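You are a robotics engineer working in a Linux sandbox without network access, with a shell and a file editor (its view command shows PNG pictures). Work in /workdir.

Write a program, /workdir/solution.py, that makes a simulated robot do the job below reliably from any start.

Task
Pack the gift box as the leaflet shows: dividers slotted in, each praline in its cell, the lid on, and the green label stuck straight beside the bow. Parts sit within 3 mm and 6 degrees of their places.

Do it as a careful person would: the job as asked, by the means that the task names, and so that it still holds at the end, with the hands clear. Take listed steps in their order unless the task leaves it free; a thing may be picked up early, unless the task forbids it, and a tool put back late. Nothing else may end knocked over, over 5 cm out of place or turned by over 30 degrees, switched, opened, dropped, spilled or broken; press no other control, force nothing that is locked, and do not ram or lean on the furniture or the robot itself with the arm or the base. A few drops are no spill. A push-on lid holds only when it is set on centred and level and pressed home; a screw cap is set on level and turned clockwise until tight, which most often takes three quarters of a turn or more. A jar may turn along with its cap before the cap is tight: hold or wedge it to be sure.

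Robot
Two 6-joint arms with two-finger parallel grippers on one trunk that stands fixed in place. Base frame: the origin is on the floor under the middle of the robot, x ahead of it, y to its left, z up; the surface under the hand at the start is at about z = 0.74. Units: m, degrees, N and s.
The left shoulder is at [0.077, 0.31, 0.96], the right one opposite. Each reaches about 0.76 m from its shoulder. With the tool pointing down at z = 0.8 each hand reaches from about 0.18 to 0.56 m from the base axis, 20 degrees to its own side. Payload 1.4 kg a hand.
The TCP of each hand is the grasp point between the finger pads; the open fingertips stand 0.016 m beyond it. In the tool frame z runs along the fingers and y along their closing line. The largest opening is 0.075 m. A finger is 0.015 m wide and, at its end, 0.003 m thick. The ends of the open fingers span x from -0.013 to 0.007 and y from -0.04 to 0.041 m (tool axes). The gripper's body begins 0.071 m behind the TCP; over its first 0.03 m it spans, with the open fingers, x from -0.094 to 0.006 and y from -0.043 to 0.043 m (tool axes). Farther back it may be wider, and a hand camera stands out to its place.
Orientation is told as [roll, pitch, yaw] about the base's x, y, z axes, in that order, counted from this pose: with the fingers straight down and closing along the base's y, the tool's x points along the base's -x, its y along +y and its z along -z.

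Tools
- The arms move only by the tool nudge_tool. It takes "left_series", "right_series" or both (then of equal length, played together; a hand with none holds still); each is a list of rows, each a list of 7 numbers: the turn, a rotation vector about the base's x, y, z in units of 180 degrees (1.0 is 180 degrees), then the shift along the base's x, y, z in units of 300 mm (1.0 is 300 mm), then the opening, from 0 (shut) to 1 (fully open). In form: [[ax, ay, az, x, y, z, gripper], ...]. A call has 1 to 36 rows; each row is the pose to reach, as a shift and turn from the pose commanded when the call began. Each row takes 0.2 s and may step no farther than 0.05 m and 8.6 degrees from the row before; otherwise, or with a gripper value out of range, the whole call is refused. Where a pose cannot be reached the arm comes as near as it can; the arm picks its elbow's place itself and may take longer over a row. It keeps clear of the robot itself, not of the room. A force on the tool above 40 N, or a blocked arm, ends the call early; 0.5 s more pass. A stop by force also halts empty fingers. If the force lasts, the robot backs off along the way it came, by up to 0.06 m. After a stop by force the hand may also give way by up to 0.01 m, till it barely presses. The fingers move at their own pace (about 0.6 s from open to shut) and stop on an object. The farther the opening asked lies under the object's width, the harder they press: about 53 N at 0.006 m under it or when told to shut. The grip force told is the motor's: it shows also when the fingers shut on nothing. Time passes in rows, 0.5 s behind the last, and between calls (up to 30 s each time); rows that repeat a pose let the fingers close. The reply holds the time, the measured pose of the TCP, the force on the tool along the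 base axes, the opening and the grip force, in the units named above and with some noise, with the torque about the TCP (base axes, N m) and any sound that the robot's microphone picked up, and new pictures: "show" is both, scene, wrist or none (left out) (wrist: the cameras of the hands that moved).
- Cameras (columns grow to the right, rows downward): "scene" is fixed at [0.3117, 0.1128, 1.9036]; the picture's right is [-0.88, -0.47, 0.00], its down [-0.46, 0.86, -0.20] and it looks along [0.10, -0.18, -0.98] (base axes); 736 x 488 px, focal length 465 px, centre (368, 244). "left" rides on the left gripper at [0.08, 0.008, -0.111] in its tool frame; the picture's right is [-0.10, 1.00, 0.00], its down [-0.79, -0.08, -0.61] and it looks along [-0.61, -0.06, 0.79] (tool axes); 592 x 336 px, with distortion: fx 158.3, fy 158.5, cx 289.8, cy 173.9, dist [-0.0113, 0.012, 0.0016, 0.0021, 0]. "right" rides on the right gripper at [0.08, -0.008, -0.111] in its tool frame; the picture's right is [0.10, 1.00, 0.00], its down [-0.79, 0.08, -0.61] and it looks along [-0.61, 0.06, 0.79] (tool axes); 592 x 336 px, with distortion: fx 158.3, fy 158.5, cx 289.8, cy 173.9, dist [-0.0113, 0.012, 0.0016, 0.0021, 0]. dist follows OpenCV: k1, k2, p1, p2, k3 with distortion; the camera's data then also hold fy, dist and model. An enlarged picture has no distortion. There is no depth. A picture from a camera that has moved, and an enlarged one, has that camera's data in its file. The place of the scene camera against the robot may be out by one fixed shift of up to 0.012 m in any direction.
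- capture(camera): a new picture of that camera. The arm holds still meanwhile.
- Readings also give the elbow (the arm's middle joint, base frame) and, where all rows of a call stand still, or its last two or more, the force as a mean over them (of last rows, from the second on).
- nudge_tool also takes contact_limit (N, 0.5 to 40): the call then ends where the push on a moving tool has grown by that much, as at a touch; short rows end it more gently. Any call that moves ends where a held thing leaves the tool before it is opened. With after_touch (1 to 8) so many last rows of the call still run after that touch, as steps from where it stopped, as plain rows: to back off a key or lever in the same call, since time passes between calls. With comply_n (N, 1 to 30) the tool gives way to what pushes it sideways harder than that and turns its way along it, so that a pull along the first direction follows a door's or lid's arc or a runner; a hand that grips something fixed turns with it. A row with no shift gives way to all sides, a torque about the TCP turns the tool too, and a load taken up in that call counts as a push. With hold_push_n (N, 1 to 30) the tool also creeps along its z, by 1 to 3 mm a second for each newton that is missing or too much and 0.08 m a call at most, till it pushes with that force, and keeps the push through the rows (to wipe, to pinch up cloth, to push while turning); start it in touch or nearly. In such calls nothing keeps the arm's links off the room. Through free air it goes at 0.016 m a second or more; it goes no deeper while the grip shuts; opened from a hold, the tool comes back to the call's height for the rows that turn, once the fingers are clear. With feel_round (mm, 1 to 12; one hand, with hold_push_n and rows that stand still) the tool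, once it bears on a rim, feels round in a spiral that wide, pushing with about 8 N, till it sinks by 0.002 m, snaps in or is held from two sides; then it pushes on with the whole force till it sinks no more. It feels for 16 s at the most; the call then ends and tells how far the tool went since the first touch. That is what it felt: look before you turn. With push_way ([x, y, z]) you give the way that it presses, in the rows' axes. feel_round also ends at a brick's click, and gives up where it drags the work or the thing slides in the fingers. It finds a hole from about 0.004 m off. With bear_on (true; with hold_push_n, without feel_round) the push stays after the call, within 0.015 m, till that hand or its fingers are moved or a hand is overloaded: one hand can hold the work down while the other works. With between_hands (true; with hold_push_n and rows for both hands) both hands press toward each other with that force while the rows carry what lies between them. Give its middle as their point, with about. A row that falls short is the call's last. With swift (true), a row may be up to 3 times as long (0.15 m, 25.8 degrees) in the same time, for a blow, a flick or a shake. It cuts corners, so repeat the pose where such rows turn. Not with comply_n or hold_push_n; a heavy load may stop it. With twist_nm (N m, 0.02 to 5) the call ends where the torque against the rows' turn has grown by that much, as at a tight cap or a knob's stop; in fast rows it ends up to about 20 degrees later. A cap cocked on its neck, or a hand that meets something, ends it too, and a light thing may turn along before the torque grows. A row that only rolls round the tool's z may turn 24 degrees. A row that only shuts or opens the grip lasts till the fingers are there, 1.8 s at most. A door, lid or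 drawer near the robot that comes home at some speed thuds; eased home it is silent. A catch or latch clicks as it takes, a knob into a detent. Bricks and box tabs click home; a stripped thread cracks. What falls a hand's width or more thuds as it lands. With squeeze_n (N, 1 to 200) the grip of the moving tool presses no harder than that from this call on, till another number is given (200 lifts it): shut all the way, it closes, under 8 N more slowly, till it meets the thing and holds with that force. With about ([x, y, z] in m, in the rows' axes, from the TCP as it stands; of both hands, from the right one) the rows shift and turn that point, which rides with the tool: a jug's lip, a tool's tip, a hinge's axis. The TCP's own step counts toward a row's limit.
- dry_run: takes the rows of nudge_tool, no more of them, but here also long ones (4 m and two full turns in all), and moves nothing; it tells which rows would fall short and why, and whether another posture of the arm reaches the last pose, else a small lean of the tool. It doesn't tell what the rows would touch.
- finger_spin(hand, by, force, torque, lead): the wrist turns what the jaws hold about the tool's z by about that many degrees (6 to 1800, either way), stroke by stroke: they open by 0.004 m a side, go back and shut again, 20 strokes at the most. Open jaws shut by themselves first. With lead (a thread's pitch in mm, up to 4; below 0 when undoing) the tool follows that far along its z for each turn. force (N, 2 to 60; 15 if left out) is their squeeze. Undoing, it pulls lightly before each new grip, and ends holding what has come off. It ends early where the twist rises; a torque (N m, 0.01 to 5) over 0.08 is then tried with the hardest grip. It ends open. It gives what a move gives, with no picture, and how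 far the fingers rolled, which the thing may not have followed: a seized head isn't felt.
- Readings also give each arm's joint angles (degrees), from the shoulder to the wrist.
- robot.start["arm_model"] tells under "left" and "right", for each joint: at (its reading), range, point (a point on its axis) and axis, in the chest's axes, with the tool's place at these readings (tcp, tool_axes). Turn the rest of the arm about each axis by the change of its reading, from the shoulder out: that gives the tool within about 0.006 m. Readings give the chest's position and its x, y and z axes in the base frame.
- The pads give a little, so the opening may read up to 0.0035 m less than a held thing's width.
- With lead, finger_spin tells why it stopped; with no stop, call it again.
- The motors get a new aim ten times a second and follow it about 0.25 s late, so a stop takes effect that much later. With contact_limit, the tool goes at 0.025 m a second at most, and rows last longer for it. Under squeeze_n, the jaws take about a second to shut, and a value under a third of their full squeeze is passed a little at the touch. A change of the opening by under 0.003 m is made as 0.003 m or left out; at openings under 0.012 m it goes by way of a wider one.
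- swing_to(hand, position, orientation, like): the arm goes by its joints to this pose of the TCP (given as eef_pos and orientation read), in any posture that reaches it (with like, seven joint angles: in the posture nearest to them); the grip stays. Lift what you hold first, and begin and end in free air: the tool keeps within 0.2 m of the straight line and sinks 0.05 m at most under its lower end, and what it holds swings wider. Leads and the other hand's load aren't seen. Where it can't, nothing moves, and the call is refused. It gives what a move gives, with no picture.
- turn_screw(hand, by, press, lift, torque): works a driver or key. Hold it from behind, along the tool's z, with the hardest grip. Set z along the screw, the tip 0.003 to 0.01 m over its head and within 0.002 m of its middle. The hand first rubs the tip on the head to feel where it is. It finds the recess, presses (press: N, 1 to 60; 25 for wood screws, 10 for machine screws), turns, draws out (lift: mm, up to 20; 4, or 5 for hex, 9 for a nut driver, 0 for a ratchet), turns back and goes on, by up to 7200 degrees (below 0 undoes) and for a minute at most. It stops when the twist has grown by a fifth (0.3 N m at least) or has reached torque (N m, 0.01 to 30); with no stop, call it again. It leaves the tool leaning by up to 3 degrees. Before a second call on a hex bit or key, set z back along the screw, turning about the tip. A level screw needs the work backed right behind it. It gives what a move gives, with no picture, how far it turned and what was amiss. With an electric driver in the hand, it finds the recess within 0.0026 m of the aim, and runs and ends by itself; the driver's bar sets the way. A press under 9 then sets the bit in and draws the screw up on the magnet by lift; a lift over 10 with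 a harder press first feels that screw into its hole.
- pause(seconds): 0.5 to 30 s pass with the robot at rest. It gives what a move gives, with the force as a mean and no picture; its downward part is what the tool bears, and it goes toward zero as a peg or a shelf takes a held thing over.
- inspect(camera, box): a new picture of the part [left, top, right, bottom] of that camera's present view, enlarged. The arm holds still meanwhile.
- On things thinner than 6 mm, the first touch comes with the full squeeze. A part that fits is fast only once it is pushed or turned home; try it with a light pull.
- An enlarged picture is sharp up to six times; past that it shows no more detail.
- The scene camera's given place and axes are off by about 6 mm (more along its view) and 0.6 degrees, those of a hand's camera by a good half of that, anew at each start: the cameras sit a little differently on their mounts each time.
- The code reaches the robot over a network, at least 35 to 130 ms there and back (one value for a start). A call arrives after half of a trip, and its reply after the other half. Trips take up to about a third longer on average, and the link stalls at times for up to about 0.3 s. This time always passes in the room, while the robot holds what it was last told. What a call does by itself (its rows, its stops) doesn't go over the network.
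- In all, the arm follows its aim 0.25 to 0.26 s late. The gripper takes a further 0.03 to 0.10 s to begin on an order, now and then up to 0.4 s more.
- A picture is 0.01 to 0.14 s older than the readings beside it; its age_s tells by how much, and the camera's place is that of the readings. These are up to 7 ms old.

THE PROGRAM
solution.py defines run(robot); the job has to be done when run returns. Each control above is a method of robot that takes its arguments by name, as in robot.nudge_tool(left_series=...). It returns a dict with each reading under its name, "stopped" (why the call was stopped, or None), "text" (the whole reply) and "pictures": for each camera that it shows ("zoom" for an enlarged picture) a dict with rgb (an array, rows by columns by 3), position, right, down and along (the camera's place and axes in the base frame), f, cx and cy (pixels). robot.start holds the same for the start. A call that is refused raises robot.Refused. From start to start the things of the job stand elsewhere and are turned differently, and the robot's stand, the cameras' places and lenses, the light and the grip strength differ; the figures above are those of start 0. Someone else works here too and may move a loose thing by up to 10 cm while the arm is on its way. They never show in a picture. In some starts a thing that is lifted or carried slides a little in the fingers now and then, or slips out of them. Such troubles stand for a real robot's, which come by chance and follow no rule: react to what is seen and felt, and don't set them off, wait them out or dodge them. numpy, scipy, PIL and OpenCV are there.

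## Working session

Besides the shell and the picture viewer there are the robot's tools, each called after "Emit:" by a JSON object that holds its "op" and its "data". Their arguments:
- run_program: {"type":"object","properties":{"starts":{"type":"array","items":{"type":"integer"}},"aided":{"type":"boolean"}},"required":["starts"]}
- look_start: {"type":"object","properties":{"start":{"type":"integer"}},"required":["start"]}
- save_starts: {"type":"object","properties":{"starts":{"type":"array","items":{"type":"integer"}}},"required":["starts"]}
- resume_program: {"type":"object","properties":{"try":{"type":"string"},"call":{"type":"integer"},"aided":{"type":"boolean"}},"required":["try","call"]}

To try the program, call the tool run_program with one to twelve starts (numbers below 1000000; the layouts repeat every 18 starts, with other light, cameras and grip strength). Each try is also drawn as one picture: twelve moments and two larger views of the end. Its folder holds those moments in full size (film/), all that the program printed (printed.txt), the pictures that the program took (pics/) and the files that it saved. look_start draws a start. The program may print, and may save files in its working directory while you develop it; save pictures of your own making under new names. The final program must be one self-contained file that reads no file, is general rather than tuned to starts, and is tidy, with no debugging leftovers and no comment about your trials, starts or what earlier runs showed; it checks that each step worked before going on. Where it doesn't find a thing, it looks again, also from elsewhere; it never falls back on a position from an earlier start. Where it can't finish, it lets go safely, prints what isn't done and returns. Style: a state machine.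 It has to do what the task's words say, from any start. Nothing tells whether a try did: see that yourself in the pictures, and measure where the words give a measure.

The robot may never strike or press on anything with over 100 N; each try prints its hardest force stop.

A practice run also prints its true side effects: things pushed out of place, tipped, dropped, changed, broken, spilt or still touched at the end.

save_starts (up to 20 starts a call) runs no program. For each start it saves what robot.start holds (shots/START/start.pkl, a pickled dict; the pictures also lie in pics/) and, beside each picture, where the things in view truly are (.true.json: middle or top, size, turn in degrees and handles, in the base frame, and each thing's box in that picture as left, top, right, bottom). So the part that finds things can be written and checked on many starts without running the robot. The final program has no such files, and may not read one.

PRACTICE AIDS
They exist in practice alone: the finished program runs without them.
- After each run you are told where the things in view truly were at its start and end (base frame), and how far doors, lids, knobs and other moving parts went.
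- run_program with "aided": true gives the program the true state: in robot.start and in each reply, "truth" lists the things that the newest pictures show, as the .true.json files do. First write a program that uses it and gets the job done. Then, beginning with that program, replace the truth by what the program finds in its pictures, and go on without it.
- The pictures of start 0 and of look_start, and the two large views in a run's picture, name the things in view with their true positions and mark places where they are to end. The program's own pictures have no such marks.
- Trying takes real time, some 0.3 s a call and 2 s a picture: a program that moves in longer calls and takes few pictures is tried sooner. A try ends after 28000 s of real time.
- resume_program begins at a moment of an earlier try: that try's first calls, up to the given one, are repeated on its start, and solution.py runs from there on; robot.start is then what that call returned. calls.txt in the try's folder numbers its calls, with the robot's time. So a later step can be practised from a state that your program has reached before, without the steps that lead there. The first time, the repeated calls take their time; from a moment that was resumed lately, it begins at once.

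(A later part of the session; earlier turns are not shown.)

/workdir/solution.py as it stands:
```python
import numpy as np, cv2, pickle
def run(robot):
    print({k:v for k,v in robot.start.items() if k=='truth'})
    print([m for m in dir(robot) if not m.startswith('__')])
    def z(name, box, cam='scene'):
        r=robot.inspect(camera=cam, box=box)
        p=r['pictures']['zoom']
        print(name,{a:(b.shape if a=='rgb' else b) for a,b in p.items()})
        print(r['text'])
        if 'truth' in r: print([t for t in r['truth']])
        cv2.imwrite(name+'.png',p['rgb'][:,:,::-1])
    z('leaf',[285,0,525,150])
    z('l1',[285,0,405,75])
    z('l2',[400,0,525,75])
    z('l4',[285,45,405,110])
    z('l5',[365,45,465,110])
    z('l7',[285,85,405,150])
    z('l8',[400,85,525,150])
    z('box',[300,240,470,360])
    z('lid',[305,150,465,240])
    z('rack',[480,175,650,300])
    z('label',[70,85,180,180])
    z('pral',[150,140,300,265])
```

Emit:
{"op": "run_program", "data": {"starts": [16], "aided": true}}

```text
start 16: the program ran to its end; ended at 2 s after 12 calls; force stops 0; side effects: none; picture: runs/003_start16/film.png
truly, at the start (base frame, m): praline box middle [0.408, -0.129, 0.756], turned 69.0 degrees; long divider middle [0.616, -0.45, 0.752], turned -103.0 degrees; short divider middle [0.557, -0.334, 0.752], turned -13.0 degrees; short divider middle [0.546, -0.383, 0.752], turned -13.0 degrees; short divider middle [0.535, -0.432, 0.752], turned -13.0 degrees; short divider middle [0.524, -0.48, 0.752], turned -13.0 degrees; short divider middle [0.513, -0.529, 0.752], turned -13.0 degrees; dark dome praline middle [0.317, 0.089, 0.751], turned -177.0 degrees; dark dome praline middle [0.409, 0.109, 0.751], turned 171.0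 degrees; white nut praline middle [0.634, 0.258, 0.752], turned 169.0 degrees; white nut praline middle [0.602, 0.208, 0.754], turned -90.0 degrees; square milk praline middle [0.474, 0.34, 0.75], turned -159.0 degrees; square milk praline middle [0.483, 0.228, 0.755], turned 82.0 degrees; pink fluted praline middle [0.545, 0.152, 0.756], turned -90.0 degrees; pink fluted praline middle [0.553, 0.067, 0.755], turned -29.0 degrees; green pistachio praline middle [0.602, 0.152, 0.755], turned -90.0 degrees
truly, at the end (base frame, m): praline box middle [0.408, -0.129, 0.756], turned 69.0 degrees; long divider middle [0.616, -0.45, 0.752], turned -103.0 degrees; short divider middle [0.557, -0.334, 0.752], turned -13.0 degrees; short divider middle [0.546, -0.383, 0.752], turned -13.0 degrees; short divider middle [0.535, -0.432, 0.752], turned -13.0 degrees; short divider middle [0.524, -0.48, 0.752], turned -13.0 degrees; short divider middle [0.513, -0.529, 0.752], turned -13.0 degrees; dark dome praline middle [0.317, 0.089, 0.751], turned -177.0 degrees; dark dome praline middle [0.409, 0.109, 0.751], turned 171.0 degrees; white nut praline middle [0.634, 0.258, 0.752], turned 169.0 degrees; white nut praline middle [0.602, 0.208, 0.754], turned -90.0 degrees; square milk praline middle [0.474, 0.34, 0.75], turned -159.0 degrees; square milk praline middle [0.483, 0.228, 0.755], turned 82.0 degrees; pink fluted praline middle [0.545, 0.152, 0.756], turned -90.0 degrees; pink fluted praline middle [0.553, 0.067, 0.755], turned -29.0 degrees; green pistachio praline middle [0.602, 0.152, 0.755], turned -90.0 degrees
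, 'f': 2617.2, 'cx': 926.3, 'cy': 406.0, 'age_s': 0.096, 'rgb': (488, 736, 3)}
3.90 times; it has an f, cx and cy of its own
[{'name': 'praline box', 'centre': [0.408, -0.129, 0.756], 'size': [0.239, 0.082, 0.03], 'yaw': 69.0, 'tilt': 1, 'foot_top_z': [0.74, 0.772]}, {'name': 'long divider', 'centre': [0.616, -0.45, 0.752], 'size': [0.232, 0.002, 0.016], 'yaw': -103.0, 'tilt': 0, 'foot_top_z': [0.744, 0.76]}, {'name': 'short divider', 'centre': [0.557, -0.334, 0.752], 'size': [0.075, 0.002, 0.016], 'yaw': -13.0, 'tilt': 0, 'foot_top_z': [0.744, 0.76]}, {'name': 'short divider', 'centre': [0.546, -0.383, 0.752], 'size': [0.075, 0.002, 0.016], 'yaw': -13.0, 'tilt': 0, 'foot_top_z': [0.744, 0.76]}, {'name': 'short divider', 'centre': [0.535, -0.432, 0.752], 'size': [0.075, 0.002, 0.016], 'yaw': -13.0, 'tilt': 0, 'foot_top_z': [0.744, 0.76]}, {'name': 'short divider', 'centre': [0.524, -0.48, 0.752], 'size': [0.075, 0.002, 0.016], 'yaw': -13.0, 'tilt': 0, 'foot_top_z': [0.744, 0.76]}, {'name': 'short divider', 'centre': [0.513, -0.529, 0.752], 'size': [0.075, 0.002, 0.016], 'yaw': -13.0, 'tilt': 0, 'foot_top_z': [0.744, 0.76]}, {'name': 'dark dome praline', 'centre': [0.317, 0.089, 0.751], 'size': [0.027, 0.027, 0.022], 'yaw': -177.0, 'tilt': 0, 'foot_top_z': [0.74, 0.761]}, {'name': 'dark dome praline', 'centre': [0.409, 0.109, 0.751], 'size': [0.027, 0.027, 0.022], 'yaw': 171.0, 'tilt': 0, 'foot_top_z': [0.74, 0.761]}, {'name': 'white nut praline', 'centre': [0.634, 0.258, 0.752], 'size': [0.027, 0.027, 0.018], 'yaw': 169.0, 'tilt': 18, 'foot_top_z': [0.739, 0.766]}, {'name': 'white nut praline', 'centre': [0.602, 0.208, 0.754], 'size': [0.027, 0.027, 0.018], 'yaw': -90.0, 'tilt': 0, 'foot_top_z': [0.745, 0.763]}, {'name': 'square milk praline', 'centre': [0.474, 0.34, 0.75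], 'size': [0.025, 0.025, 0.02], 'yaw': -159.0, 'tilt': 0, 'foot_top_z': [0.74, 0.76]}, {'name': 'square milk praline', 'centre': [0.483, 0.228, 0.755], 'size': [0.025, 0.025, 0.02], 'yaw': 82.0, 'tilt': 0, 'foot_top_z': [0.745, 0.765]}, {'name': 'pink fluted praline', 'centre': [0.545, 0.152, 0.756], 'size': [0.027, 0.027, 0.022], 'yaw': -90.0, 'tilt': 0, 'foot_top_z': [0.745, 0.766]}, {'name': 'pink fluted praline', 'centre': [0.553, 0.067, 0.755], 'size': [0.027, 0.027, 0.022], 'yaw': -29.0, 'tilt': 24, 'foot_top_z': [0.738, 0.772]}, {'name': 'green pistachio praline', 'centre': [0.602, 0.152, 0.755], 'size': [0.025, 0.029, 0.02], 'yaw': -90.0, 'tilt': 0, 'foot_top_z': [0.745, 0.765]}]
```

```bash
cd /workdir; ls runs/003_start16 runs/003_start16/*/; cut -c1-300 runs/003_start16/printed.txt | head -12; cat runs/003_start16/calls.txt; cat > tmp/mont.py <<'E'
import sys,cv2,numpy as np
def mont(files,out,cols=2,scale=1.0):
    ims=[cv2.imread(f) if isinstance(f,str) else f for f in files]
    ims=[cv2.resize(i,None,fx=scale,fy=scale,interpolation=cv2.INTER_AREA if scale<1 else cv2.INTER_CUBIC) if scale!=1 else i for i in ims]
    h=max(i.shape[0] for i in ims); w=max(i.shape[1] for i in ims)
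    rows=(len(ims)+cols-1)//cols
    M=np.zeros((rows*h,cols*w,3),np.uint8)
    for k,i in enumerate(ims):
        M[k//cols*h:k//cols*h+i.shape[0],k%cols*w:k%cols*w+i.shape[1]]=i
    cv2.imwrite(out,M)
if __name__=='__main__':
    mont(sys.argv[4:],sys.argv[1],int(sys.argv[2]),float(sys.argv[3]))
E
cd runs/003_start16; python3 ../../tmp/mont.py ../../tmp/a.png 2 1 l1.png l2.png l4.png l5.png l7.png l8.png;  python3 ../../tmp/mont.py ../../tmp/b.png 2 1 leaf.png box.png lid.png rack.png label.png pral.png
```

```text
runs/003_start16:
box.png
calls.txt
film
film.png
l1.png
l2.png
l4.png
l5.png
l7.png
l8.png
label.png
leaf.png
lid.png
pics
pral.png
printed.txt
rack.png
solution.py

runs/003_start16/film/:
00_0s.png
01_0s.png
02_0s.png
03_0s.png
04_0s.png
05_0s.png
06_2s.png
07_2s.png
08_2s.png
09_2s.png
10_2s.png
11_2s.png

runs/003_start16/pics/:
000_left.json
000_left.png
000_right.json
000_right.png
000_scene.json
000_scene.png
001_zoom.json
001_zoom.png
002_zoom.json
002_zoom.png
003_zoom.json
003_zoom.png
004_zoom.json
004_zoom.png
005_zoom.json
005_zoom.png
006_zoom.json
006_zoom.png
007_zoom.json
007_zoom.png
008_zoom.json
008_zoom.png
009_zoom.json
009_zoom.png
010_zoom.json
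010_zoom.png
011_zoom.json
011_zoom.png
012_zoom.json
012_zoom.png
{'truth': [{'name': 'praline box', 'centre': [0.408, -0.129, 0.756], 'size': [0.239, 0.082, 0.03], 'yaw': 69.0, 'tilt': 1, 'foot_top_z': [0.74, 0.772]}, {'name': 'long divider', 'centre': [0.616, -0.45, 0.752], 'size': [0.232, 0.002, 0.016], 'yaw': -103.0, 'tilt': 0, 'foot_top_z': [0.744, 0.76]}, {'
['Refused', '_answer', '_n', 'start']
leaf {'position': array([ 0.0557, -0.1424,  1.8628]), 'right': array([ 0.1117, -0.9937,  0.    ]), 'down': array([-0.9187, -0.1033, -0.3813]), 'along': array([ 0.3789,  0.0426, -0.9244]), 'f': 2055.8, 'cx': 254.5, 'cy': 748.3, 'age_s': 0.114, 'rgb': (488, 736, 3)}
3.07 times; it has an f, cx and cy of its own
[{'name': 'praline box', 'centre': [0.408, -0.129, 0.756], 'size': [0.239, 0.082, 0.03], 'yaw': 69.0, 'tilt': 1, 'foot_top_z': [0.74, 0.772]}, {'name': 'long divider', 'centre': [0.616, -0.45, 0.752], 'size': [0.232, 0.002, 0.016], 'yaw': -103.0, 'tilt': 0, 'foot_top_z': [0.744, 0.76]}, {'name': 'sh
l1 {'position': array([ 0.0557, -0.1424,  1.8628]), 'right': array([ 0.1117, -0.9937,  0.    ]), 'down': array([-0.9187, -0.1033, -0.3813]), 'along': array([ 0.3789,  0.0426, -0.9244]), 'f': 4111.7, 'cx': 509.1, 'cy': 1496.5, 'age_s': 0.1, 'rgb': (488, 736, 3)}
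6.13 times; it has an f, cx and cy of its own
[{'name': 'praline box', 'centre': [0.408, -0.129, 0.756], 'size': [0.239, 0.082, 0.03], 'yaw': 69.0, 'tilt': 1, 'foot_top_z': [0.74, 0.772]}, {'name': 'long divider', 'centre': [0.616, -0.45, 0.752], 'size': [0.232, 0.002, 0.016], 'yaw': -103.0, 'tilt': 0, 'foot_top_z': [0.744, 0.76]}, {'name': 'sh
l2 {'position': array([ 0.0557, -0.1424,  1.8628]), 'right': array([ 0.1117, -0.9937,  0.    ]), 'down': array([-0.9187, -0.1033, -0.3813]), 'along': array([ 0.3789,  0.0426, -0.9244]), 'f': 3947.2, 'cx': -188.4, 'cy': 1436.7, 'age_s': 0.107, 'rgb': (488, 736, 3)}
5.89 times; it has an f, cx and cy of its own
[{'name': 'praline box', 'centre': [0.408, -0.129, 0.756], 'size': [0.239, 0.082, 0.03], 'yaw': 69.0, 'tilt': 1, 'foot_top_z': [0.74, 0.772]}, {'name': 'long divider', 'centre': [0.616, -0.45, 0.752], 'size': [0.232, 0.002, 0.016], 'yaw': -103.0, 'tilt': 0, 'foot_top_z': [0.744, 0.76]}, {'name': 'sh
l4 {'position': array([ 0.0557, -0.1424,  1.8628]), 'right': array([ 0.1117, -0.9937,  0.    ]), 'down': array([-0.9187, -0.1033, -0.3813]), 'along': array([ 0.3789,  0.0426, -0.9244]), 'f': 4111.7, 'cx': 509.1, 'cy': 1265.2, 'age_s': 0.094, 'rgb': (488, 736, 3)}
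1 0.1 s inspect
2 0.2 s inspect
3 0.4 s inspect
4 0.5 s inspect
5 0.6 s inspect
6 0.7 s inspect
7 0.9 s inspect
8 1.0 s inspect
9 1.1 s inspect
10 1.2 s inspect
11 1.4 s inspect
12 1.5 s inspect
```

View /workdir/tmp/a.png

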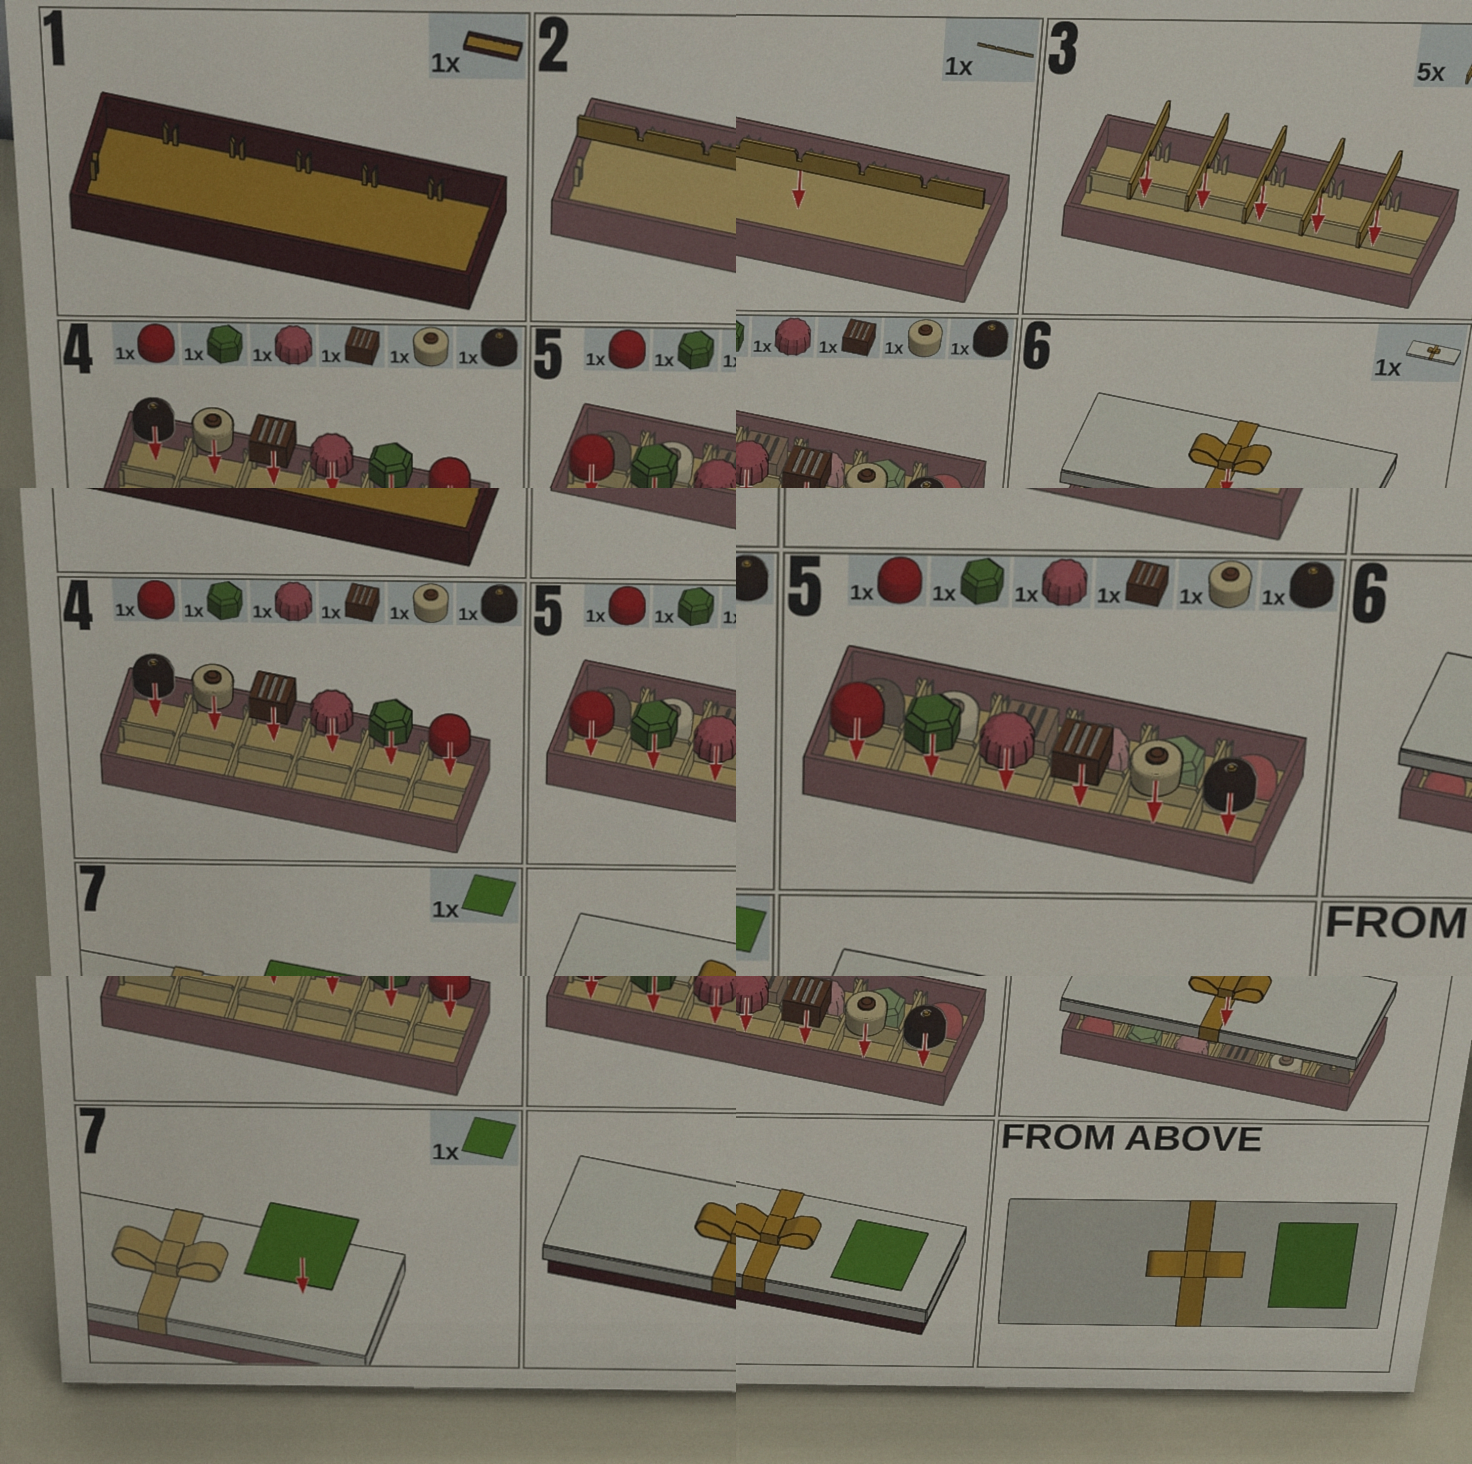

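View /workdir/tmp/b.png

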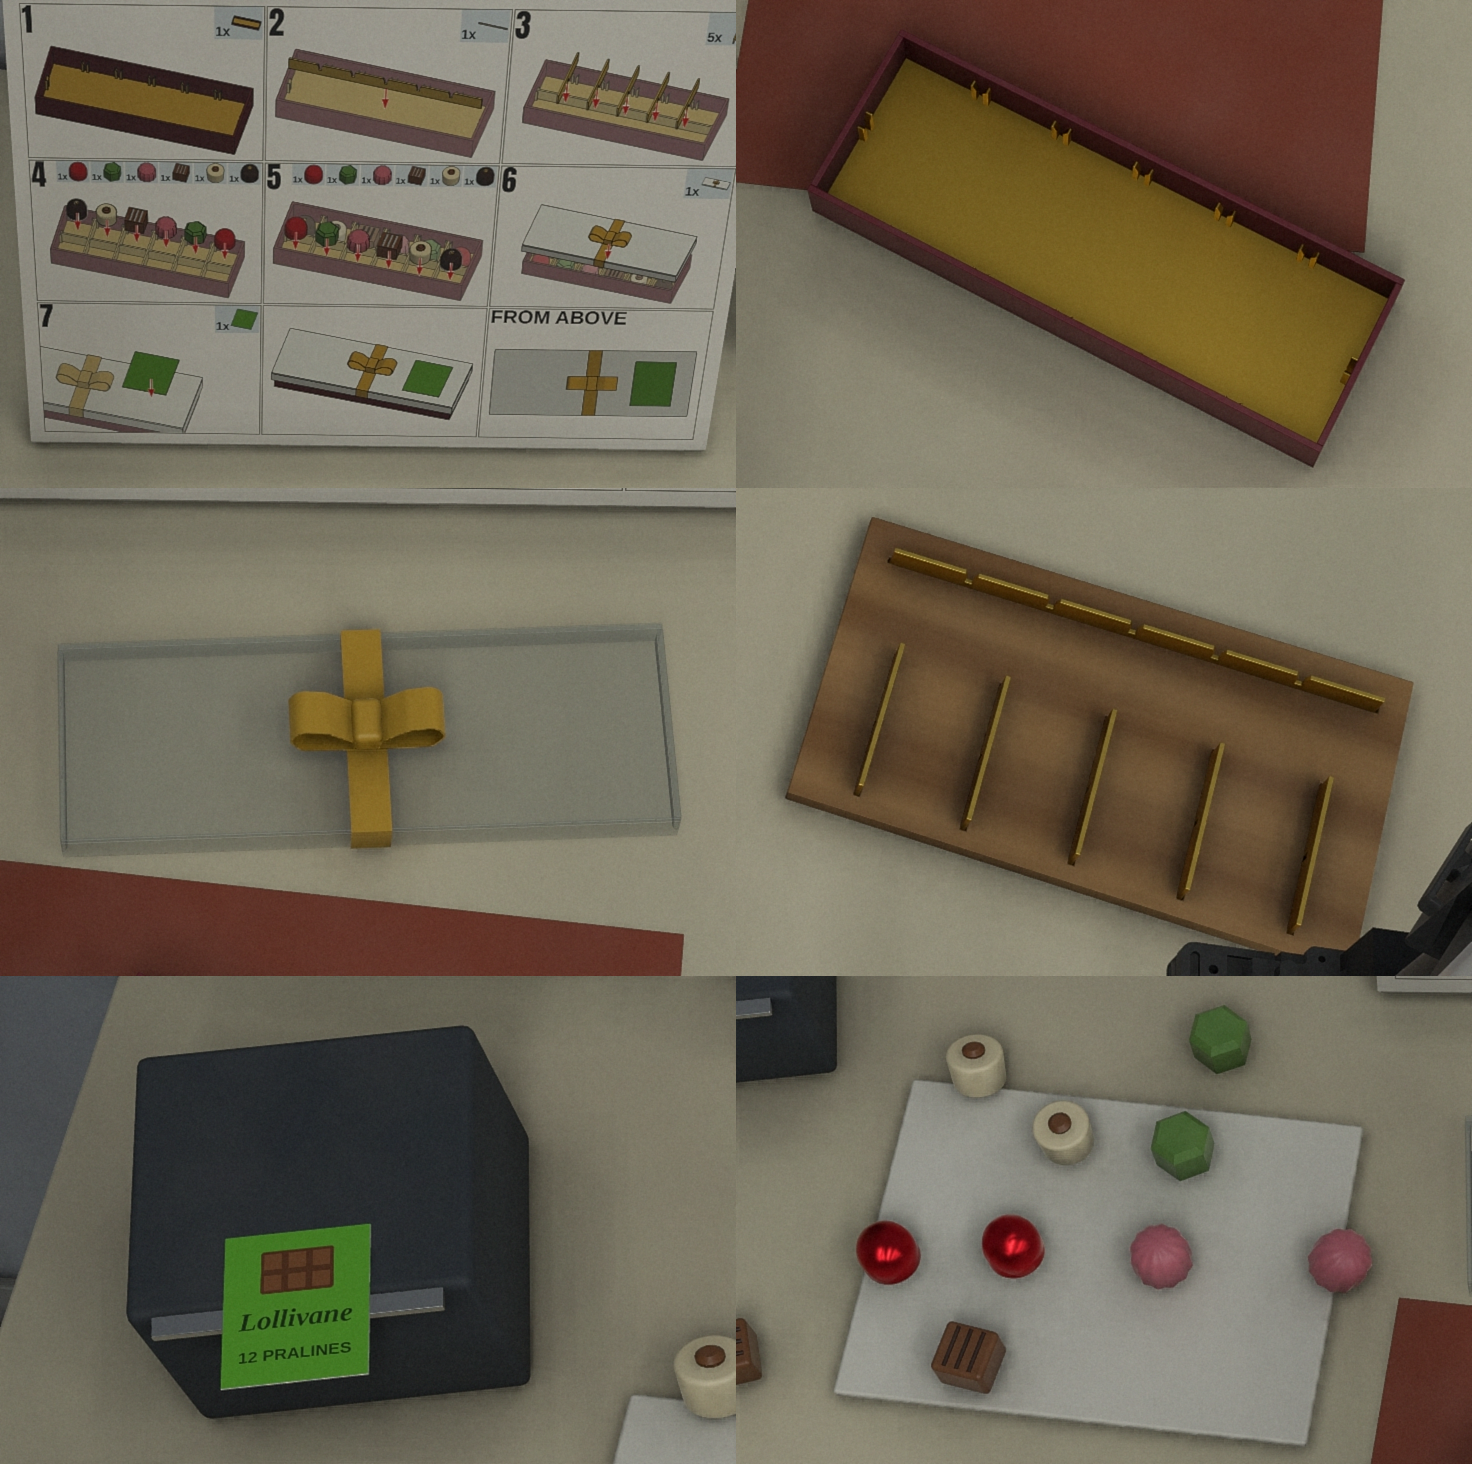

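```bash
cd /workdir; python3 - <<'E'
import json,numpy as np
for i in range(18):
    T=json.load(open(f'shots/{i}/pics/000_scene.true.json'))['things']
    b=[t for t in T if t['name']=='praline box']; l=[t for t in T if t['name']=='long divider']
    sd=[t for t in T if t['name']=='short divider']
    pr=[t for t in T if 'praline' in t['name'] and 'box' not in t['name']]
    dl=[round(float(np.hypot(t['centre'][0]-.06,t['centre'][1]-.3)),2) for t in pr]
    print(i,[(t['centre'][:2],t['yaw'],t['tilt']) for t in b+l], 'dLong %.2f'%np.hypot(l[0]['centre'][0]-.06,l[0]['centre'][1]+.3),'dShort %.2f'%max(np.hypot(t['centre'][0]-.06,t['centre'][1]+.3) for t in sd),'maxL',max(dl),'tilts',[(t['name'][:5],t['tilt']) for t in pr if t['tilt']>2])
E
```

```text
0 [([0.352, -0.109], -53.0, 0), ([0.544, -0.491], -93.0, 0)] dLong 0.52 dShort 0.49 maxL 0.62 tilts []
1 [([0.471, -0.16], -101.0, 0), ([0.596, -0.452], -70.0, 0)] dLong 0.56 dShort 0.56 maxL 0.59 tilts []
2 [([0.491, -0.157], -99.0, 0), ([0.539, -0.466], -107.0, 0)] dLong 0.51 dShort 0.44 maxL 0.72 tilts []
3 [([0.392, -0.178], -106.0, 1), ([0.469, -0.505], -114.0, 0)] dLong 0.46 dShort 0.39 maxL 0.62 tilts [('green', 12)]
4 [([0.536, -0.131], 92.0, 0), ([0.512, -0.485], -114.0, 0)] dLong 0.49 dShort 0.42 maxL 0.74 tilts []
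5 [([0.384, -0.087], -54.0, 0), ([0.59, -0.403], -97.0, 0)] dLong 0.54 dShort 0.48 maxL 0.65 tilts [('dark ', 23), ('pink ', 16)]
6 [([0.467, -0.151], -87.0, 0), ([0.557, -0.431], -83.0, 0)] dLong 0.51 dShort 0.49 maxL 0.61 tilts [('white', 14), ('green', 13)]
7 [([0.402, -0.07], -23.0, 0), ([0.667, -0.334], -93.0, 0)] dLong 0.61 dShort 0.54 maxL 0.62 tilts [('green', 15)]
8 [([0.39, -0.141], 58.0, 1), ([0.587, -0.408], -60.0, 0)] dLong 0.54 dShort 0.56 maxL 0.67 tilts []
9 [([0.469, -0.128], -88.0, 0), ([0.526, -0.449], -100.0, 0)] dLong 0.49 dShort 0.44 maxL 0.65 tilts []
10 [([0.357, -0.073], 38.0, 0), ([0.538, -0.41], -98.0, 0)] dLong 0.49 dShort 0.43 maxL 0.62 tilts [('dark ', 21)]
11 [([0.399, -0.184], -180.0, 0), ([0.509, -0.476], -80.0, 0)] dLong 0.48 dShort 0.48 maxL 0.61 tilts [('dark ', 3)]
12 [([0.402, -0.098], 82.0, 1), ([0.476, -0.4], -72.0, 0)] dLong 0.43 dShort 0.43 maxL 0.67 tilts [('dark ', 18), ('white', 16), ('squar', 20), ('pink ', 17)]
13 [([0.435, -0.001], -26.0, 0), ([0.616, -0.327], -94.0, 0)] dLong 0.56 dShort 0.49 maxL 0.63 tilts []
14 [([0.378, -0.089], 118.0, 1), ([0.607, -0.366], -89.0, 0)] dLong 0.55 dShort 0.49 maxL 0.63 tilts [('dark ', 13)]
15 [([0.331, -0.112], 100.0, 0), ([0.587, -0.415], -82.0, 0)] dLong 0.54 dShort 0.51 maxL 0.65 tilts [('dark ', 20), ('pink ', 12)]
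16 [([0.408, -0.129], 69.0, 1), ([0.616, -0.45], -103.0, 0)] dLong 0.58 dShort 0.51 maxL 0.58 tilts [('white', 18), ('pink ', 24)]
17 [([0.411, -0.224], 152.0, 1), ([0.529, -0.532], -107.0, 0)] dLong 0.52 dShort 0.47 maxL 0.61 tilts [('dark ', 21)]
```

```bash
cd /workdir; python3 - <<'E'
import pickle,numpy as np
for i in [0,5,13]:
    s=pickle.load(open(f'shots/{i}/start.pkl','rb'))
    for h in ['left','right']:
        m=s['arm_model'][h]
        print(i,h,m['at'],m['point'][0],m['tcp'])
from scipy.spatial.transform import Rotation as R
def fk(m,q):
    T=np.eye(4); pts=[]
    for k in range(7):
        a=np.array(m['axis'][k]);p=np.array(m['point'][k])
        pts.append(T[:3,:3]@p+T[:3,3])
        if np.linalg.norm(a)<.5: continue
        M=np.eye(4);M[:3,:3]=R.from_rotvec(a/np.linalg.norm(a)*np.radians(q[k]-m['at'][k])).as_matrix();M[:3,3]=p-M[:3,:3]@p
        T=T@M
    return T[:3,:3]@m['tcp']+T[:3,3],T[:3,:3]@np.array(m['tool_axes']).T,pts
np.set_printoptions(precision=4,suppress=True)
for i in [0,5,13]:
  s=pickle.load(open(f'shots/{i}/start.pkl','rb'))
  for h in ['left','right']:
    p,Rm,pts=fk(s['arm_model'][h],[0,0,0,90,0,90,0]);print(h,p,Rm.ravel());
    if i==0: print(np.array(pts))
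E
```

```text
0 left [-31.26, 5.89, 0.0, 103.9, 70.87, 90.14, -30.67] [0.06, 0.3, -0.0409] [0.2681, 0.453, -0.0037]
0 right [29.26, 12.6, 0.0, 85.23, 82.29, 89.39, 28.68] [0.06, -0.3, -0.0409] [0.3013, -0.1386, 0.0437]
5 left [20.42, 19.5, 0.0, 86.49, 73.84, 90.4, 19.98] [0.06, 0.3, -0.0409] [0.3546, 0.1755, -0.0015]
5 right [33.05, 18.4, 0.0, 87.97, 73.45, 90.0, 32.02] [0.06, -0.3, -0.0409] [0.3145, -0.1066, -0.0014]
13 left [14.16, 10.51, 0.0, 91.27, 78.11, 90.34, 13.69] [0.06, 0.3, -0.0409] [0.3272, 0.2228, 0.0278]
13 right [-22.24, 6.49, 0.0, 93.3, 80.94, 90.51, -21.68] [0.06, -0.3, -0.0409] [0.2917, -0.4139, 0.0402]
left [0.5653 0.2999 0.2799] [ 0.      0.0002  1.     -0.0001  1.     -0.0002 -1.     -0.      0.    ]
[[ 0.06    0.3    -0.0409]
 [ 0.08    0.3     0.    ]
 [ 0.08    0.3     0.    ]
 [ 0.08    0.2999  0.264 ]
 [ 0.325   0.3     0.324 ]
 [ 0.399   0.3     0.3634]
 [ 0.4343  0.2999  0.324 ]]
right [ 0.5654 -0.3     0.28  ] [-0.      0.0001  1.     -0.0001  1.      0.     -1.     -0.0001 -0.    ]
[[ 0.06   -0.3    -0.0409]
 [ 0.08   -0.3     0.    ]
 [ 0.08   -0.3     0.    ]
 [ 0.08   -0.3     0.264 ]
 [ 0.3251 -0.3     0.324 ]
 [ 0.3991 -0.3     0.3635]
 [ 0.4344 -0.3     0.324 ]]
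left [0.5653 0.3    0.28  ] [-0.0001  0.      1.      0.      1.      0.     -1.     -0.     -0.    ]
right [ 0.5653 -0.3     0.28  ] [ 0.      0.0001  1.      0.      1.     -0.0001 -1.      0.     -0.    ]
left [0.5654 0.2999 0.28  ] [ 0.0001  0.0002  1.     -0.0001  1.     -0.0002 -1.     -0.0001  0.    ]
right [ 0.5653 -0.3     0.28  ] [ 0.     -0.0001  1.     -0.0001  1.      0.0001 -1.     -0.      0.    ]
```

```bash
cd /workdir
mkdir -p dev; cat > dev/kin.py <<'E'
import numpy as np
from scipy.spatial.transform import Rotation as Rot
R0=np.diag([-1.,1,-1])
def Rx(a): return Rot.from_euler('x',a,degrees=True).as_matrix()
def Ry(a): return Rot.from_euler('y',a,degrees=True).as_matrix()
def Rz(a): return Rot.from_euler('z',a,degrees=True).as_matrix()
RT=np.array([[0,0,1.],[0,1,0],[-1,0,0]])
SIDE={'left':1,'right':-1}
def fk(hand,q):
    s=SIDE[hand]
    R=Rz(-s*q[0]); p=np.array([.06,.3*s,.96])+R@[.02,0,0]
    R=R@Ry(q[1]); p=p+R@[0,0,.264]
    R=R@Ry(q[3]-90); p=p+R@[.245,0,.06]
    R=R@Ry(q[4]); p=p+R@[.074,0,0]
    R=R@Rz(s*(q[5]-90))@Rx(-s*q[6]); p=p+R@[.1663,0,-.044]
    return p,R@RT
def ik(hand,p,R):
    s=SIDE[hand]
    w=p-.1663*R[:,2]-.044*R[:,0]-[.06,.3*s,.96]
    az=np.degrees(np.arctan2(w[1],w[0]))
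    M=Rz(-az)@R@RT.T
    phi,psi,rho=Rot.from_matrix(M).as_euler('YZX',degrees=True)
    r=np.hypot(w[0],w[1])-.02-.074*np.cos(np.radians(phi)); z=w[2]+.074*np.sin(np.radians(phi))
    a,b=.264,np.hypot(.245,.06); d=np.hypot(r,z)
    if d>=a+b: return None
    bend=np.degrees(np.arccos((d*d-a*a-b*b)/(2*a*b)))
    q2=90-np.degrees(np.arctan2(z,r)+np.arccos((a*a+d*d-b*b)/(2*a*d)))
    q4=bend+np.degrees(np.arctan2(.06,.245))
    return np.array([-s*az,q2,0,q4,phi-q2-q4+90,90+s*psi,-s*rho])
LO=np.array([-148,-88,-1e3,20,-88,2,-118.]);HI=np.array([173,118,1e3,175,88,178,118.])
def margin(hand,p,R):
    q=ik(hand,np.asarray(p,float),R)
    return -99 if q is None else min((q-LO).min(),(HI-q).min())
if __name__=='__main__':
    import pickle
    np.set_printoptions(precision=4,suppress=True,linewidth=200)
    for i in [0,5]:
        s=pickle.load(open(f'/workdir/shots/{i}/start.pkl','rb'))
        for h in SIDE:
            m=s['arm_model'][h];p,R=fk(h,m['at']);print(p-[0,0,.96]-m['tcp'],np.abs(R-np.array(m['tool_axes']).T).max(),ik(h,p,R)-m['at'])
    for z in [.76,.80,.85,.9]:
      for yaw in [0,45,90]:
        out=[]
        for tilt in [0,10,20,30,40,50,60]:
            rs=[r for r in np.arange(.1,.8,.005) if margin('right',[.06+r,-.3,z],Ry(-tilt)@Rz(yaw)@R0)>5]
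            out.append('%.2f-%.2f'%(min(rs),max(rs)) if rs else '-')
        print(z,yaw,out)
E
python3 dev/kin.py
```

```text
[0.     0.0001 0.    ] 0.00010416279619591788 [ 0. -0.  0. -0.  0.  0.  0.]
[-0.  0.  0.] 6.92991342972158e-05 [-0.  0.  0.  0. -0. -0. -0.]
[0. 0. 0.] 7.390514786937037e-05 [-0.  0.  0. -0.  0.  0.  0.]
[-0. -0.  0.] 7.811619152109026e-05 [ 0. -0.  0.  0. -0.  0.  0.]
0.76 0 ['0.10-0.49', '0.12-0.53', '0.16-0.57', '0.21-0.61', '0.25-0.65', '0.29-0.69', '0.33-0.72']
0.76 45 ['0.10-0.50', '0.13-0.54', '0.17-0.58', '0.22-0.63', '0.26-0.66', '0.29-0.70', '0.35-0.72']
0.76 90 ['0.12-0.53', '0.16-0.57', '0.20-0.61', '0.24-0.65', '0.28-0.69', '0.30-0.71', '0.10-0.73']
0.8 0 ['0.10-0.48', '0.10-0.53', '0.14-0.57', '0.19-0.61', '0.24-0.65', '0.28-0.69', '0.32-0.72']
0.8 45 ['0.10-0.50', '0.10-0.54', '0.15-0.58', '0.20-0.62', '0.25-0.66', '0.29-0.70', '0.32-0.73']
0.8 90 ['0.10-0.53', '0.13-0.57', '0.18-0.61', '0.23-0.65', '0.28-0.69', '0.31-0.72', '0.35-0.74']
0.85 0 ['0.10-0.47', '0.10-0.51', '0.10-0.56', '0.10-0.60', '0.18-0.64', '0.25-0.68', '0.31-0.72']
0.85 45 ['0.10-0.48', '0.10-0.53', '0.10-0.57', '0.10-0.61', '0.20-0.65', '0.27-0.69', '0.31-0.72']
0.85 90 ['0.10-0.51', '0.10-0.56', '0.10-0.60', '0.10-0.64', '0.25-0.68', '0.30-0.71', '0.33-0.74']
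0.9 0 ['0.10-0.44', '0.10-0.50', '0.10-0.54', '0.10-0.59', '0.11-0.63', '0.15-0.67', '0.25-0.71']
0.9 45 ['0.10-0.46', '0.10-0.51', '0.10-0.55', '0.10-0.60', '0.10-0.64', '0.11-0.68', '0.13-0.72']
0.9 90 ['0.10-0.49', '0.10-0.54', '0.10-0.59', '0.10-0.63', '0.10-0.67', '0.11-0.71', '0.10-0.74']/workdir/dev/kin.py:26: RuntimeWarning: invalid value encountered in arccos
  bend=np.degrees(np.arccos((d*d-a*a-b*b)/(2*a*b)))
/workdir/dev/kin.py:27: RuntimeWarning: invalid value encountered in arccos
  q2=90-np.degrees(np.arctan2(z,r)+np.arccos((a*a+d*d-b*b)/(2*a*d)))
```

```bash
cd /workdir; cat > dev/xlib.py <<'E'
import numpy as np, cv2, pickle, time
from kin import *
class X:
    def __init__(s,robot):
        s.r=robot; s.last=robot.start; s.log=[]
        s.cmd={h:s.pose(h) for h in SIDE}; s.g={h:min(1,robot.start[h+'_opening']/.075) for h in SIDE}
    def pose(s,h):
        o=s.last[h+'_orientation']
        return np.array(s.last[h+'_eef_pos']),Rot.from_euler('xyz',o,degrees=True).as_matrix()@R0
    def take(s,r):
        if 'left_eef_pos' in r or 'right_eef_pos' in r: s.last={**s.last,**r}
        return r
    def rel(s,h,dp=(0,0,0),rv=(0,0,0),g=None,step=.03,hold=0,n=None,**kw):
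        dp=np.array(dp,float);rv=np.array(rv,float)
        if g is not None: s.g[h]=g
        if n is None: n=int(max(1,np.ceil(np.linalg.norm(dp)/step),np.ceil(np.linalg.norm(rv)/7)))
        rows=[[*(rv*k/n/180),*(dp*k/n/.3),s.g[h]] for k in list(range(1,n+1))+[n]*hold]
        r=s.take(s.r.nudge_tool(**{h+'_series':[[float(v) for v in w] for w in rows]},**kw))
        p,R=s.cmd[h]; s.cmd[h]=(p+dp,Rot.from_rotvec(rv,degrees=True).as_matrix()@R)
        if r['stopped']: print('STOP',r['stopped'])
        return r
    def go(s,h,p,R,**kw):
        cp,cR=s.cmd[h]
        return s.rel(h,np.array(p)-cp,Rot.from_matrix(R@cR.T).as_rotvec(degrees=True),**kw)
    def err(s,h,p,R):
        mp,mR=s.pose(h)
        return np.array(p)-mp,Rot.from_matrix(R@mR.T).as_rotvec(degrees=True)
    def reach(s,h,p,R,it=2,**kw):
        dp,rv=s.err(h,p,R); s.rel(h,dp,rv,**kw)
        for k in range(it):
            dp,rv=s.err(h,p,R); s.rel(h,dp,rv)
        dp,rv=s.err(h,p,R); print('reach',h,np.round(p,3),'err',np.round(dp*1e3,1),np.round(rv,1))
    def pic(s,name,cam,box=None):
        r=s.r.capture(camera=cam) if box is None else s.r.inspect(camera=cam,box=[int(v) for v in box])
        p=r['pictures'][cam if box is None else 'zoom']
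        s.log.append(dict(name=name,cam=cam,pic=p,read={k:v for k,v in s.last.items() if k not in('pictures','arm_model')},truth=r.get('truth')))
        cv2.imwrite(name+'.png',p['rgb'][:,:,::-1]); return p
    def save(s): pickle.dump(s.log,open('log.pkl','wb'))
E
cat > dev/mk.sh <<'E'
#!/bin/bash
# usage: mk.sh exp.py  -> solution.py made of kin+xlib+exp
cd /workdir; ( sed '/^if __name__/,$d' dev/kin.py; grep -v '^from kin' dev/xlib.py; cat $1 ) > solution.py
E
chmod +x dev/mk.sh; cat > dev/e1.py <<'E'
def run(robot):
    x=X(robot); t0=time.time()
    r=x.rel('right',(0,0,-.02)); print(r['text']); print(r.keys())
    r=robot.capture(camera='right'); print(r['text']); print(r.keys())
    print(robot.dry_run(right_series=[[0,0,0,1.5,0,0,1]]))
    Z2=[142,90,438,258]; Z3=[191,118,389,230]
    x.reach('right',[.33,-.112,.85],Rz(10)@R0); x.pic('a0','right'); x.pic('a1','right',Z2)
    x.reach('right',[.33,-.112,.80],Rz(10)@R0); x.pic('b0','right'); x.pic('b1','right',Z2); x.pic('b2','right',Z3)
    print('t',time.time()-t0)
    # small steps
    for ax in range(3):
        for d in [1]*5+[-1]*8+[1]*3:
            dp=np.zeros(3);dp[ax]=d*.001
            x.rel('right',dp)
            e,rv=x.err('right',[.33,-.112,.80],Rz(10)@R0)
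            print(ax,d,np.round(-e*1e3,1),np.round(-rv,1),x.last['right_joint angles'],x.last['right_ft_force'])
    print('t',time.time()-t0)
    x.reach('right',[.33,-.112,.81],Rz(-40)@R0); x.pic('c1','right',Z2)
    x.reach('right',[.33,-.112,.81],Rz(-80)@R0); x.pic('d0','right'); x.pic('d1','right',Z2)
    x.reach('right',[.33,-.112,.81],Rz(55)@R0);
    x.reach('right',[.33,-.112,.81],Rz(100)@R0); x.pic('e0','right'); x.pic('e1','right',Z2)
    x.reach('right',[.35,-.0,.90],Rz(0)@R0)
    x.reach('left',[.33,.3,.92],Rz(-60)@R0)
    x.reach('left',[.33,.13,.90],Rz(-90)@Ry(-45)@R0); x.pic('f0','left'); x.pic('f1','left',Z2)
    x.reach('right',[.35,-.0,.90],Rz(90)@R0,g=.35);x.pic('g1','left',Z2);x.pic('g2','right',Z3)
    print('t',time.time()-t0)
    x.save()
E
dev/mk.sh dev/e1.py
```

```text
(no output)
```

Emit:
{"op": "run_program", "data": {"starts": [15], "aided": true}}

```text
start 15: the program ran to its end; ended at 79 s after 95 calls; force stops 0; side effects: none; picture: runs/004_start15/film.png
truly, at the start (base frame, m): praline box middle [0.331, -0.112, 0.755], turned 100.0 degrees; long divider middle [0.587, -0.415, 0.752], turned -82.0 degrees; short divider middle [0.49, -0.328, 0.752], turned 8.0 degrees; short divider middle [0.497, -0.377, 0.752], turned 8.0 degrees; short divider middle [0.505, -0.427, 0.752], turned 8.0 degrees; short divider middle [0.512, -0.476, 0.752], turned 8.0 degrees; short divider middle [0.519, -0.526, 0.752], turned 8.0 degrees; dark dome praline middle [0.489, 0.139, 0.756], turned 20.0 degrees; dark dome praline middle [0.489, 0.065, 0.755], turned 77.0 degrees; white nut praline middle [0.676, 0.187, 0.749], turned -27.0 degrees; white nut praline middle [0.595, 0.183, 0.754], turned 159.0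 degrees; square milk praline middle [0.469, 0.287, 0.755], turned 67.0 degrees; square milk praline middle [0.467, 0.196, 0.755], turned -33.0 degrees; pink fluted praline middle [0.545, 0.152, 0.756], turned -90.0 degrees; pink fluted praline middle [0.547, 0.057, 0.753], turned -83.0 degrees; green pistachio praline middle [0.675, 0.087, 0.75], turned 143.0 degrees
truly, at the end (base frame, m): praline box middle [0.331, -0.112, 0.755], turned 100.0 degrees; long divider middle [0.587, -0.415, 0.752], turned -82.0 degrees; short divider middle [0.49, -0.328, 0.752], turned 8.0 degrees; short divider middle [0.497, -0.377, 0.752], turned 8.0 degrees; short divider middle [0.505, -0.427, 0.752], turned 8.0 degrees; short divider middle [0.512, -0.476, 0.752], turned 8.0 degrees; short divider middle [0.519, -0.526, 0.752], turned 8.0 degrees; dark dome praline middle [0.489, 0.139, 0.756], turned 20.0 degrees; dark dome praline middle [0.489, 0.065, 0.755], turned 77.0 degrees; white nut praline middle [0.676, 0.187, 0.749], turned -27.0 degrees; white nut praline middle [0.595, 0.183, 0.754], turned 159.0 degrees; square milk praline middle [0.469, 0.287, 0.755], turned 67.0 degrees; square milk praline middle [0.467, 0.196, 0.755], turned -33.0 degrees; pink fluted praline middle [0.545, 0.152, 0.756], turned -90.0 degrees; pink fluted praline middle [0.547, 0.057, 0.753], turned -83.0 degrees; green pistachio praline middle [0.675, 0.087, 0.75], turned 143.0 degrees
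.6, 90.0, 21.8] [0.2, 0.7, -0.2]
1 1 [-4.6 -3.9 -7.5] [-0.4  0.5  0. ] [31.8, 32.8, 0.0, 107.3, 40.6, 90.0, 21.8] [1.3, 1.2, -0.3]
1 1 [-4.8 -3.8 -7.5] [-0.4  0.5  0.1] [31.9, 32.8, 0.0, 107.3, 40.6, 90.0, 21.8] [0.7, 0.8, -0.5]
1 1 [-5.1 -3.4 -7.5] [-0.4  0.6  0.1] [31.9, 32.8, 0.0, 107.3, 40.6, 90.0, 21.8] [0.4, 0.5, 0.1]
2 1 [-5.4 -3.6 -7.3] [-0.4  0.6  0.1] [32.0, 32.8, 0.0, 107.3, 40.7, 90.0, 21.8] [0.1, -0.6, -0.3]
2 1 [-5.5 -3.6 -7.1] [-0.4  0.6  0.1] [32.0, 32.8, 0.0, 107.3, 40.7, 90.0, 21.8] [0.1, -0.1, -0.8]
2 1 [-5.5 -3.6 -7.1] [-0.4  0.6  0.1] [32.0, 32.8, 0.0, 107.3, 40.7, 90.0, 21.8] [-0.8, -0.7, -0.3]
2 1 [-5.7 -3.7 -6.9] [-0.4  0.7  0.2] [32.0, 32.8, 0.0, 107.3, 40.8, 90.0, 21.8] [0.4, 0.4, -0.6]
2 1 [-5.7 -3.7 -6.8] [-0.4  0.7  0.2] [32.0, 32.8, 0.0, 107.3, 40.8, 90.0, 21.8] [0.4, 0.5, -1.4]
2 -1 [-5.6 -3.6 -6.8] [-0.4  0.7  0.2] [32.0, 32.8, 0.0, 107.2, 40.8, 90.0, 21.8] [-0.2, -0.3, -0.3]
2 -1 [-5.5 -3.6 -6.8] [-0.4  0.6  0.2] [32.0, 32.8, 0.0, 107.2, 40.8, 90.0, 21.8] [-1.0, -0.1, -0.2]
2 -1 [-5.4 -3.5 -6.9] [-0.4  0.6  0.2] [32.0, 32.8, 0.0, 107.2, 40.8, 90.0, 21.8] [0.3, -0.5, -0.6]
2 -1 [-5.3 -3.2 -6.9] [-0.4  0.6  0.2] [32.0, 32.8, 0.0, 107.2, 40.7, 90.0, 21.8] [0.6, 0.2, -0.5]
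2 -1 [-4.9 -3.6 -7. ] [-0.3  0.6  0.1] [31.9, 32.8, 0.0, 107.3, 40.7, 90.0, 21.8] [0.7, 0.6, -0.7]
2 -1 [-4.9 -3.6 -7. ] [-0.3  0.6  0.1] [31.9, 32.8, 0.0, 107.3, 40.7, 90.0, 21.8] [0.6, 0.3, -0.6]
2 -1 [-5.  -3.1 -7.1] [-0.3  0.6  0.2] [32.0, 32.8, 0.0, 107.3, 40.6, 90.0, 21.8] [-0.3, 0.6, 0.2]
2 -1 [-4.7 -3.2 -7.2] [-0.3  0.6  0.1] [31.9, 32.8, 0.0, 107.3, 40.6, 90.0, 21.8] [0.4, 0.2, 0.2]
2 1 [-4.8 -3.2 -7.2] [-0.3  0.6  0.1] [31.9, 32.8, 0.0, 107.3, 40.6, 90.0, 21.8] [0.4, 0.5, -0.6]
2 1 [-4.7 -3.3 -7.1] [-0.3  0.6  0.1] [31.9, 32.8, 0.0, 107.3, 40.6, 90.0, 21.8] [0.3, 0.1, -0.3]
2 1 [-5.  -3.2 -7. ] [-0.3  0.6  0.1] [31.9, 32.8, 0.0, 107.3, 40.7, 90.0, 21.8] [-0.4, 0.2, -0.6]
t 20.76479697227478
reach right [ 0.33  -0.112  0.81 ] err [-0.7 -1.  -0.3] [-0.1  0.1  0.9]
reach right [ 0.33  -0.112  0.81 ] err [-1.  -0.4 -0.7] [0.  0.4 0.9]
reach right [ 0.33  -0.112  0.81 ] err [-0.7  0.8 -0.4] [-0.1 -0.1 -1.2]
reach right [ 0.33  -0.112  0.81 ] err [-0.4 -0.7 -0.2] [-0.1  0.2 -1.4]
reach right [ 0.35 -0.    0.9 ] err [-0.7 -0.8 -1.4] [0.2 0.1 1.4]
reach left [0.33 0.3  0.92] err [-2.2  0.4  0.1] [0.3 0.4 0.3]
reach left [0.33 0.13 0.9 ] err [-2.5  3.7 -0.9] [0.9 1.  0.5]
reach right [ 0.35 -0.    0.9 ] err [0.7 1.1 0.2] [ 0.5  0.  -0.3]
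t 39.52861738204956
```

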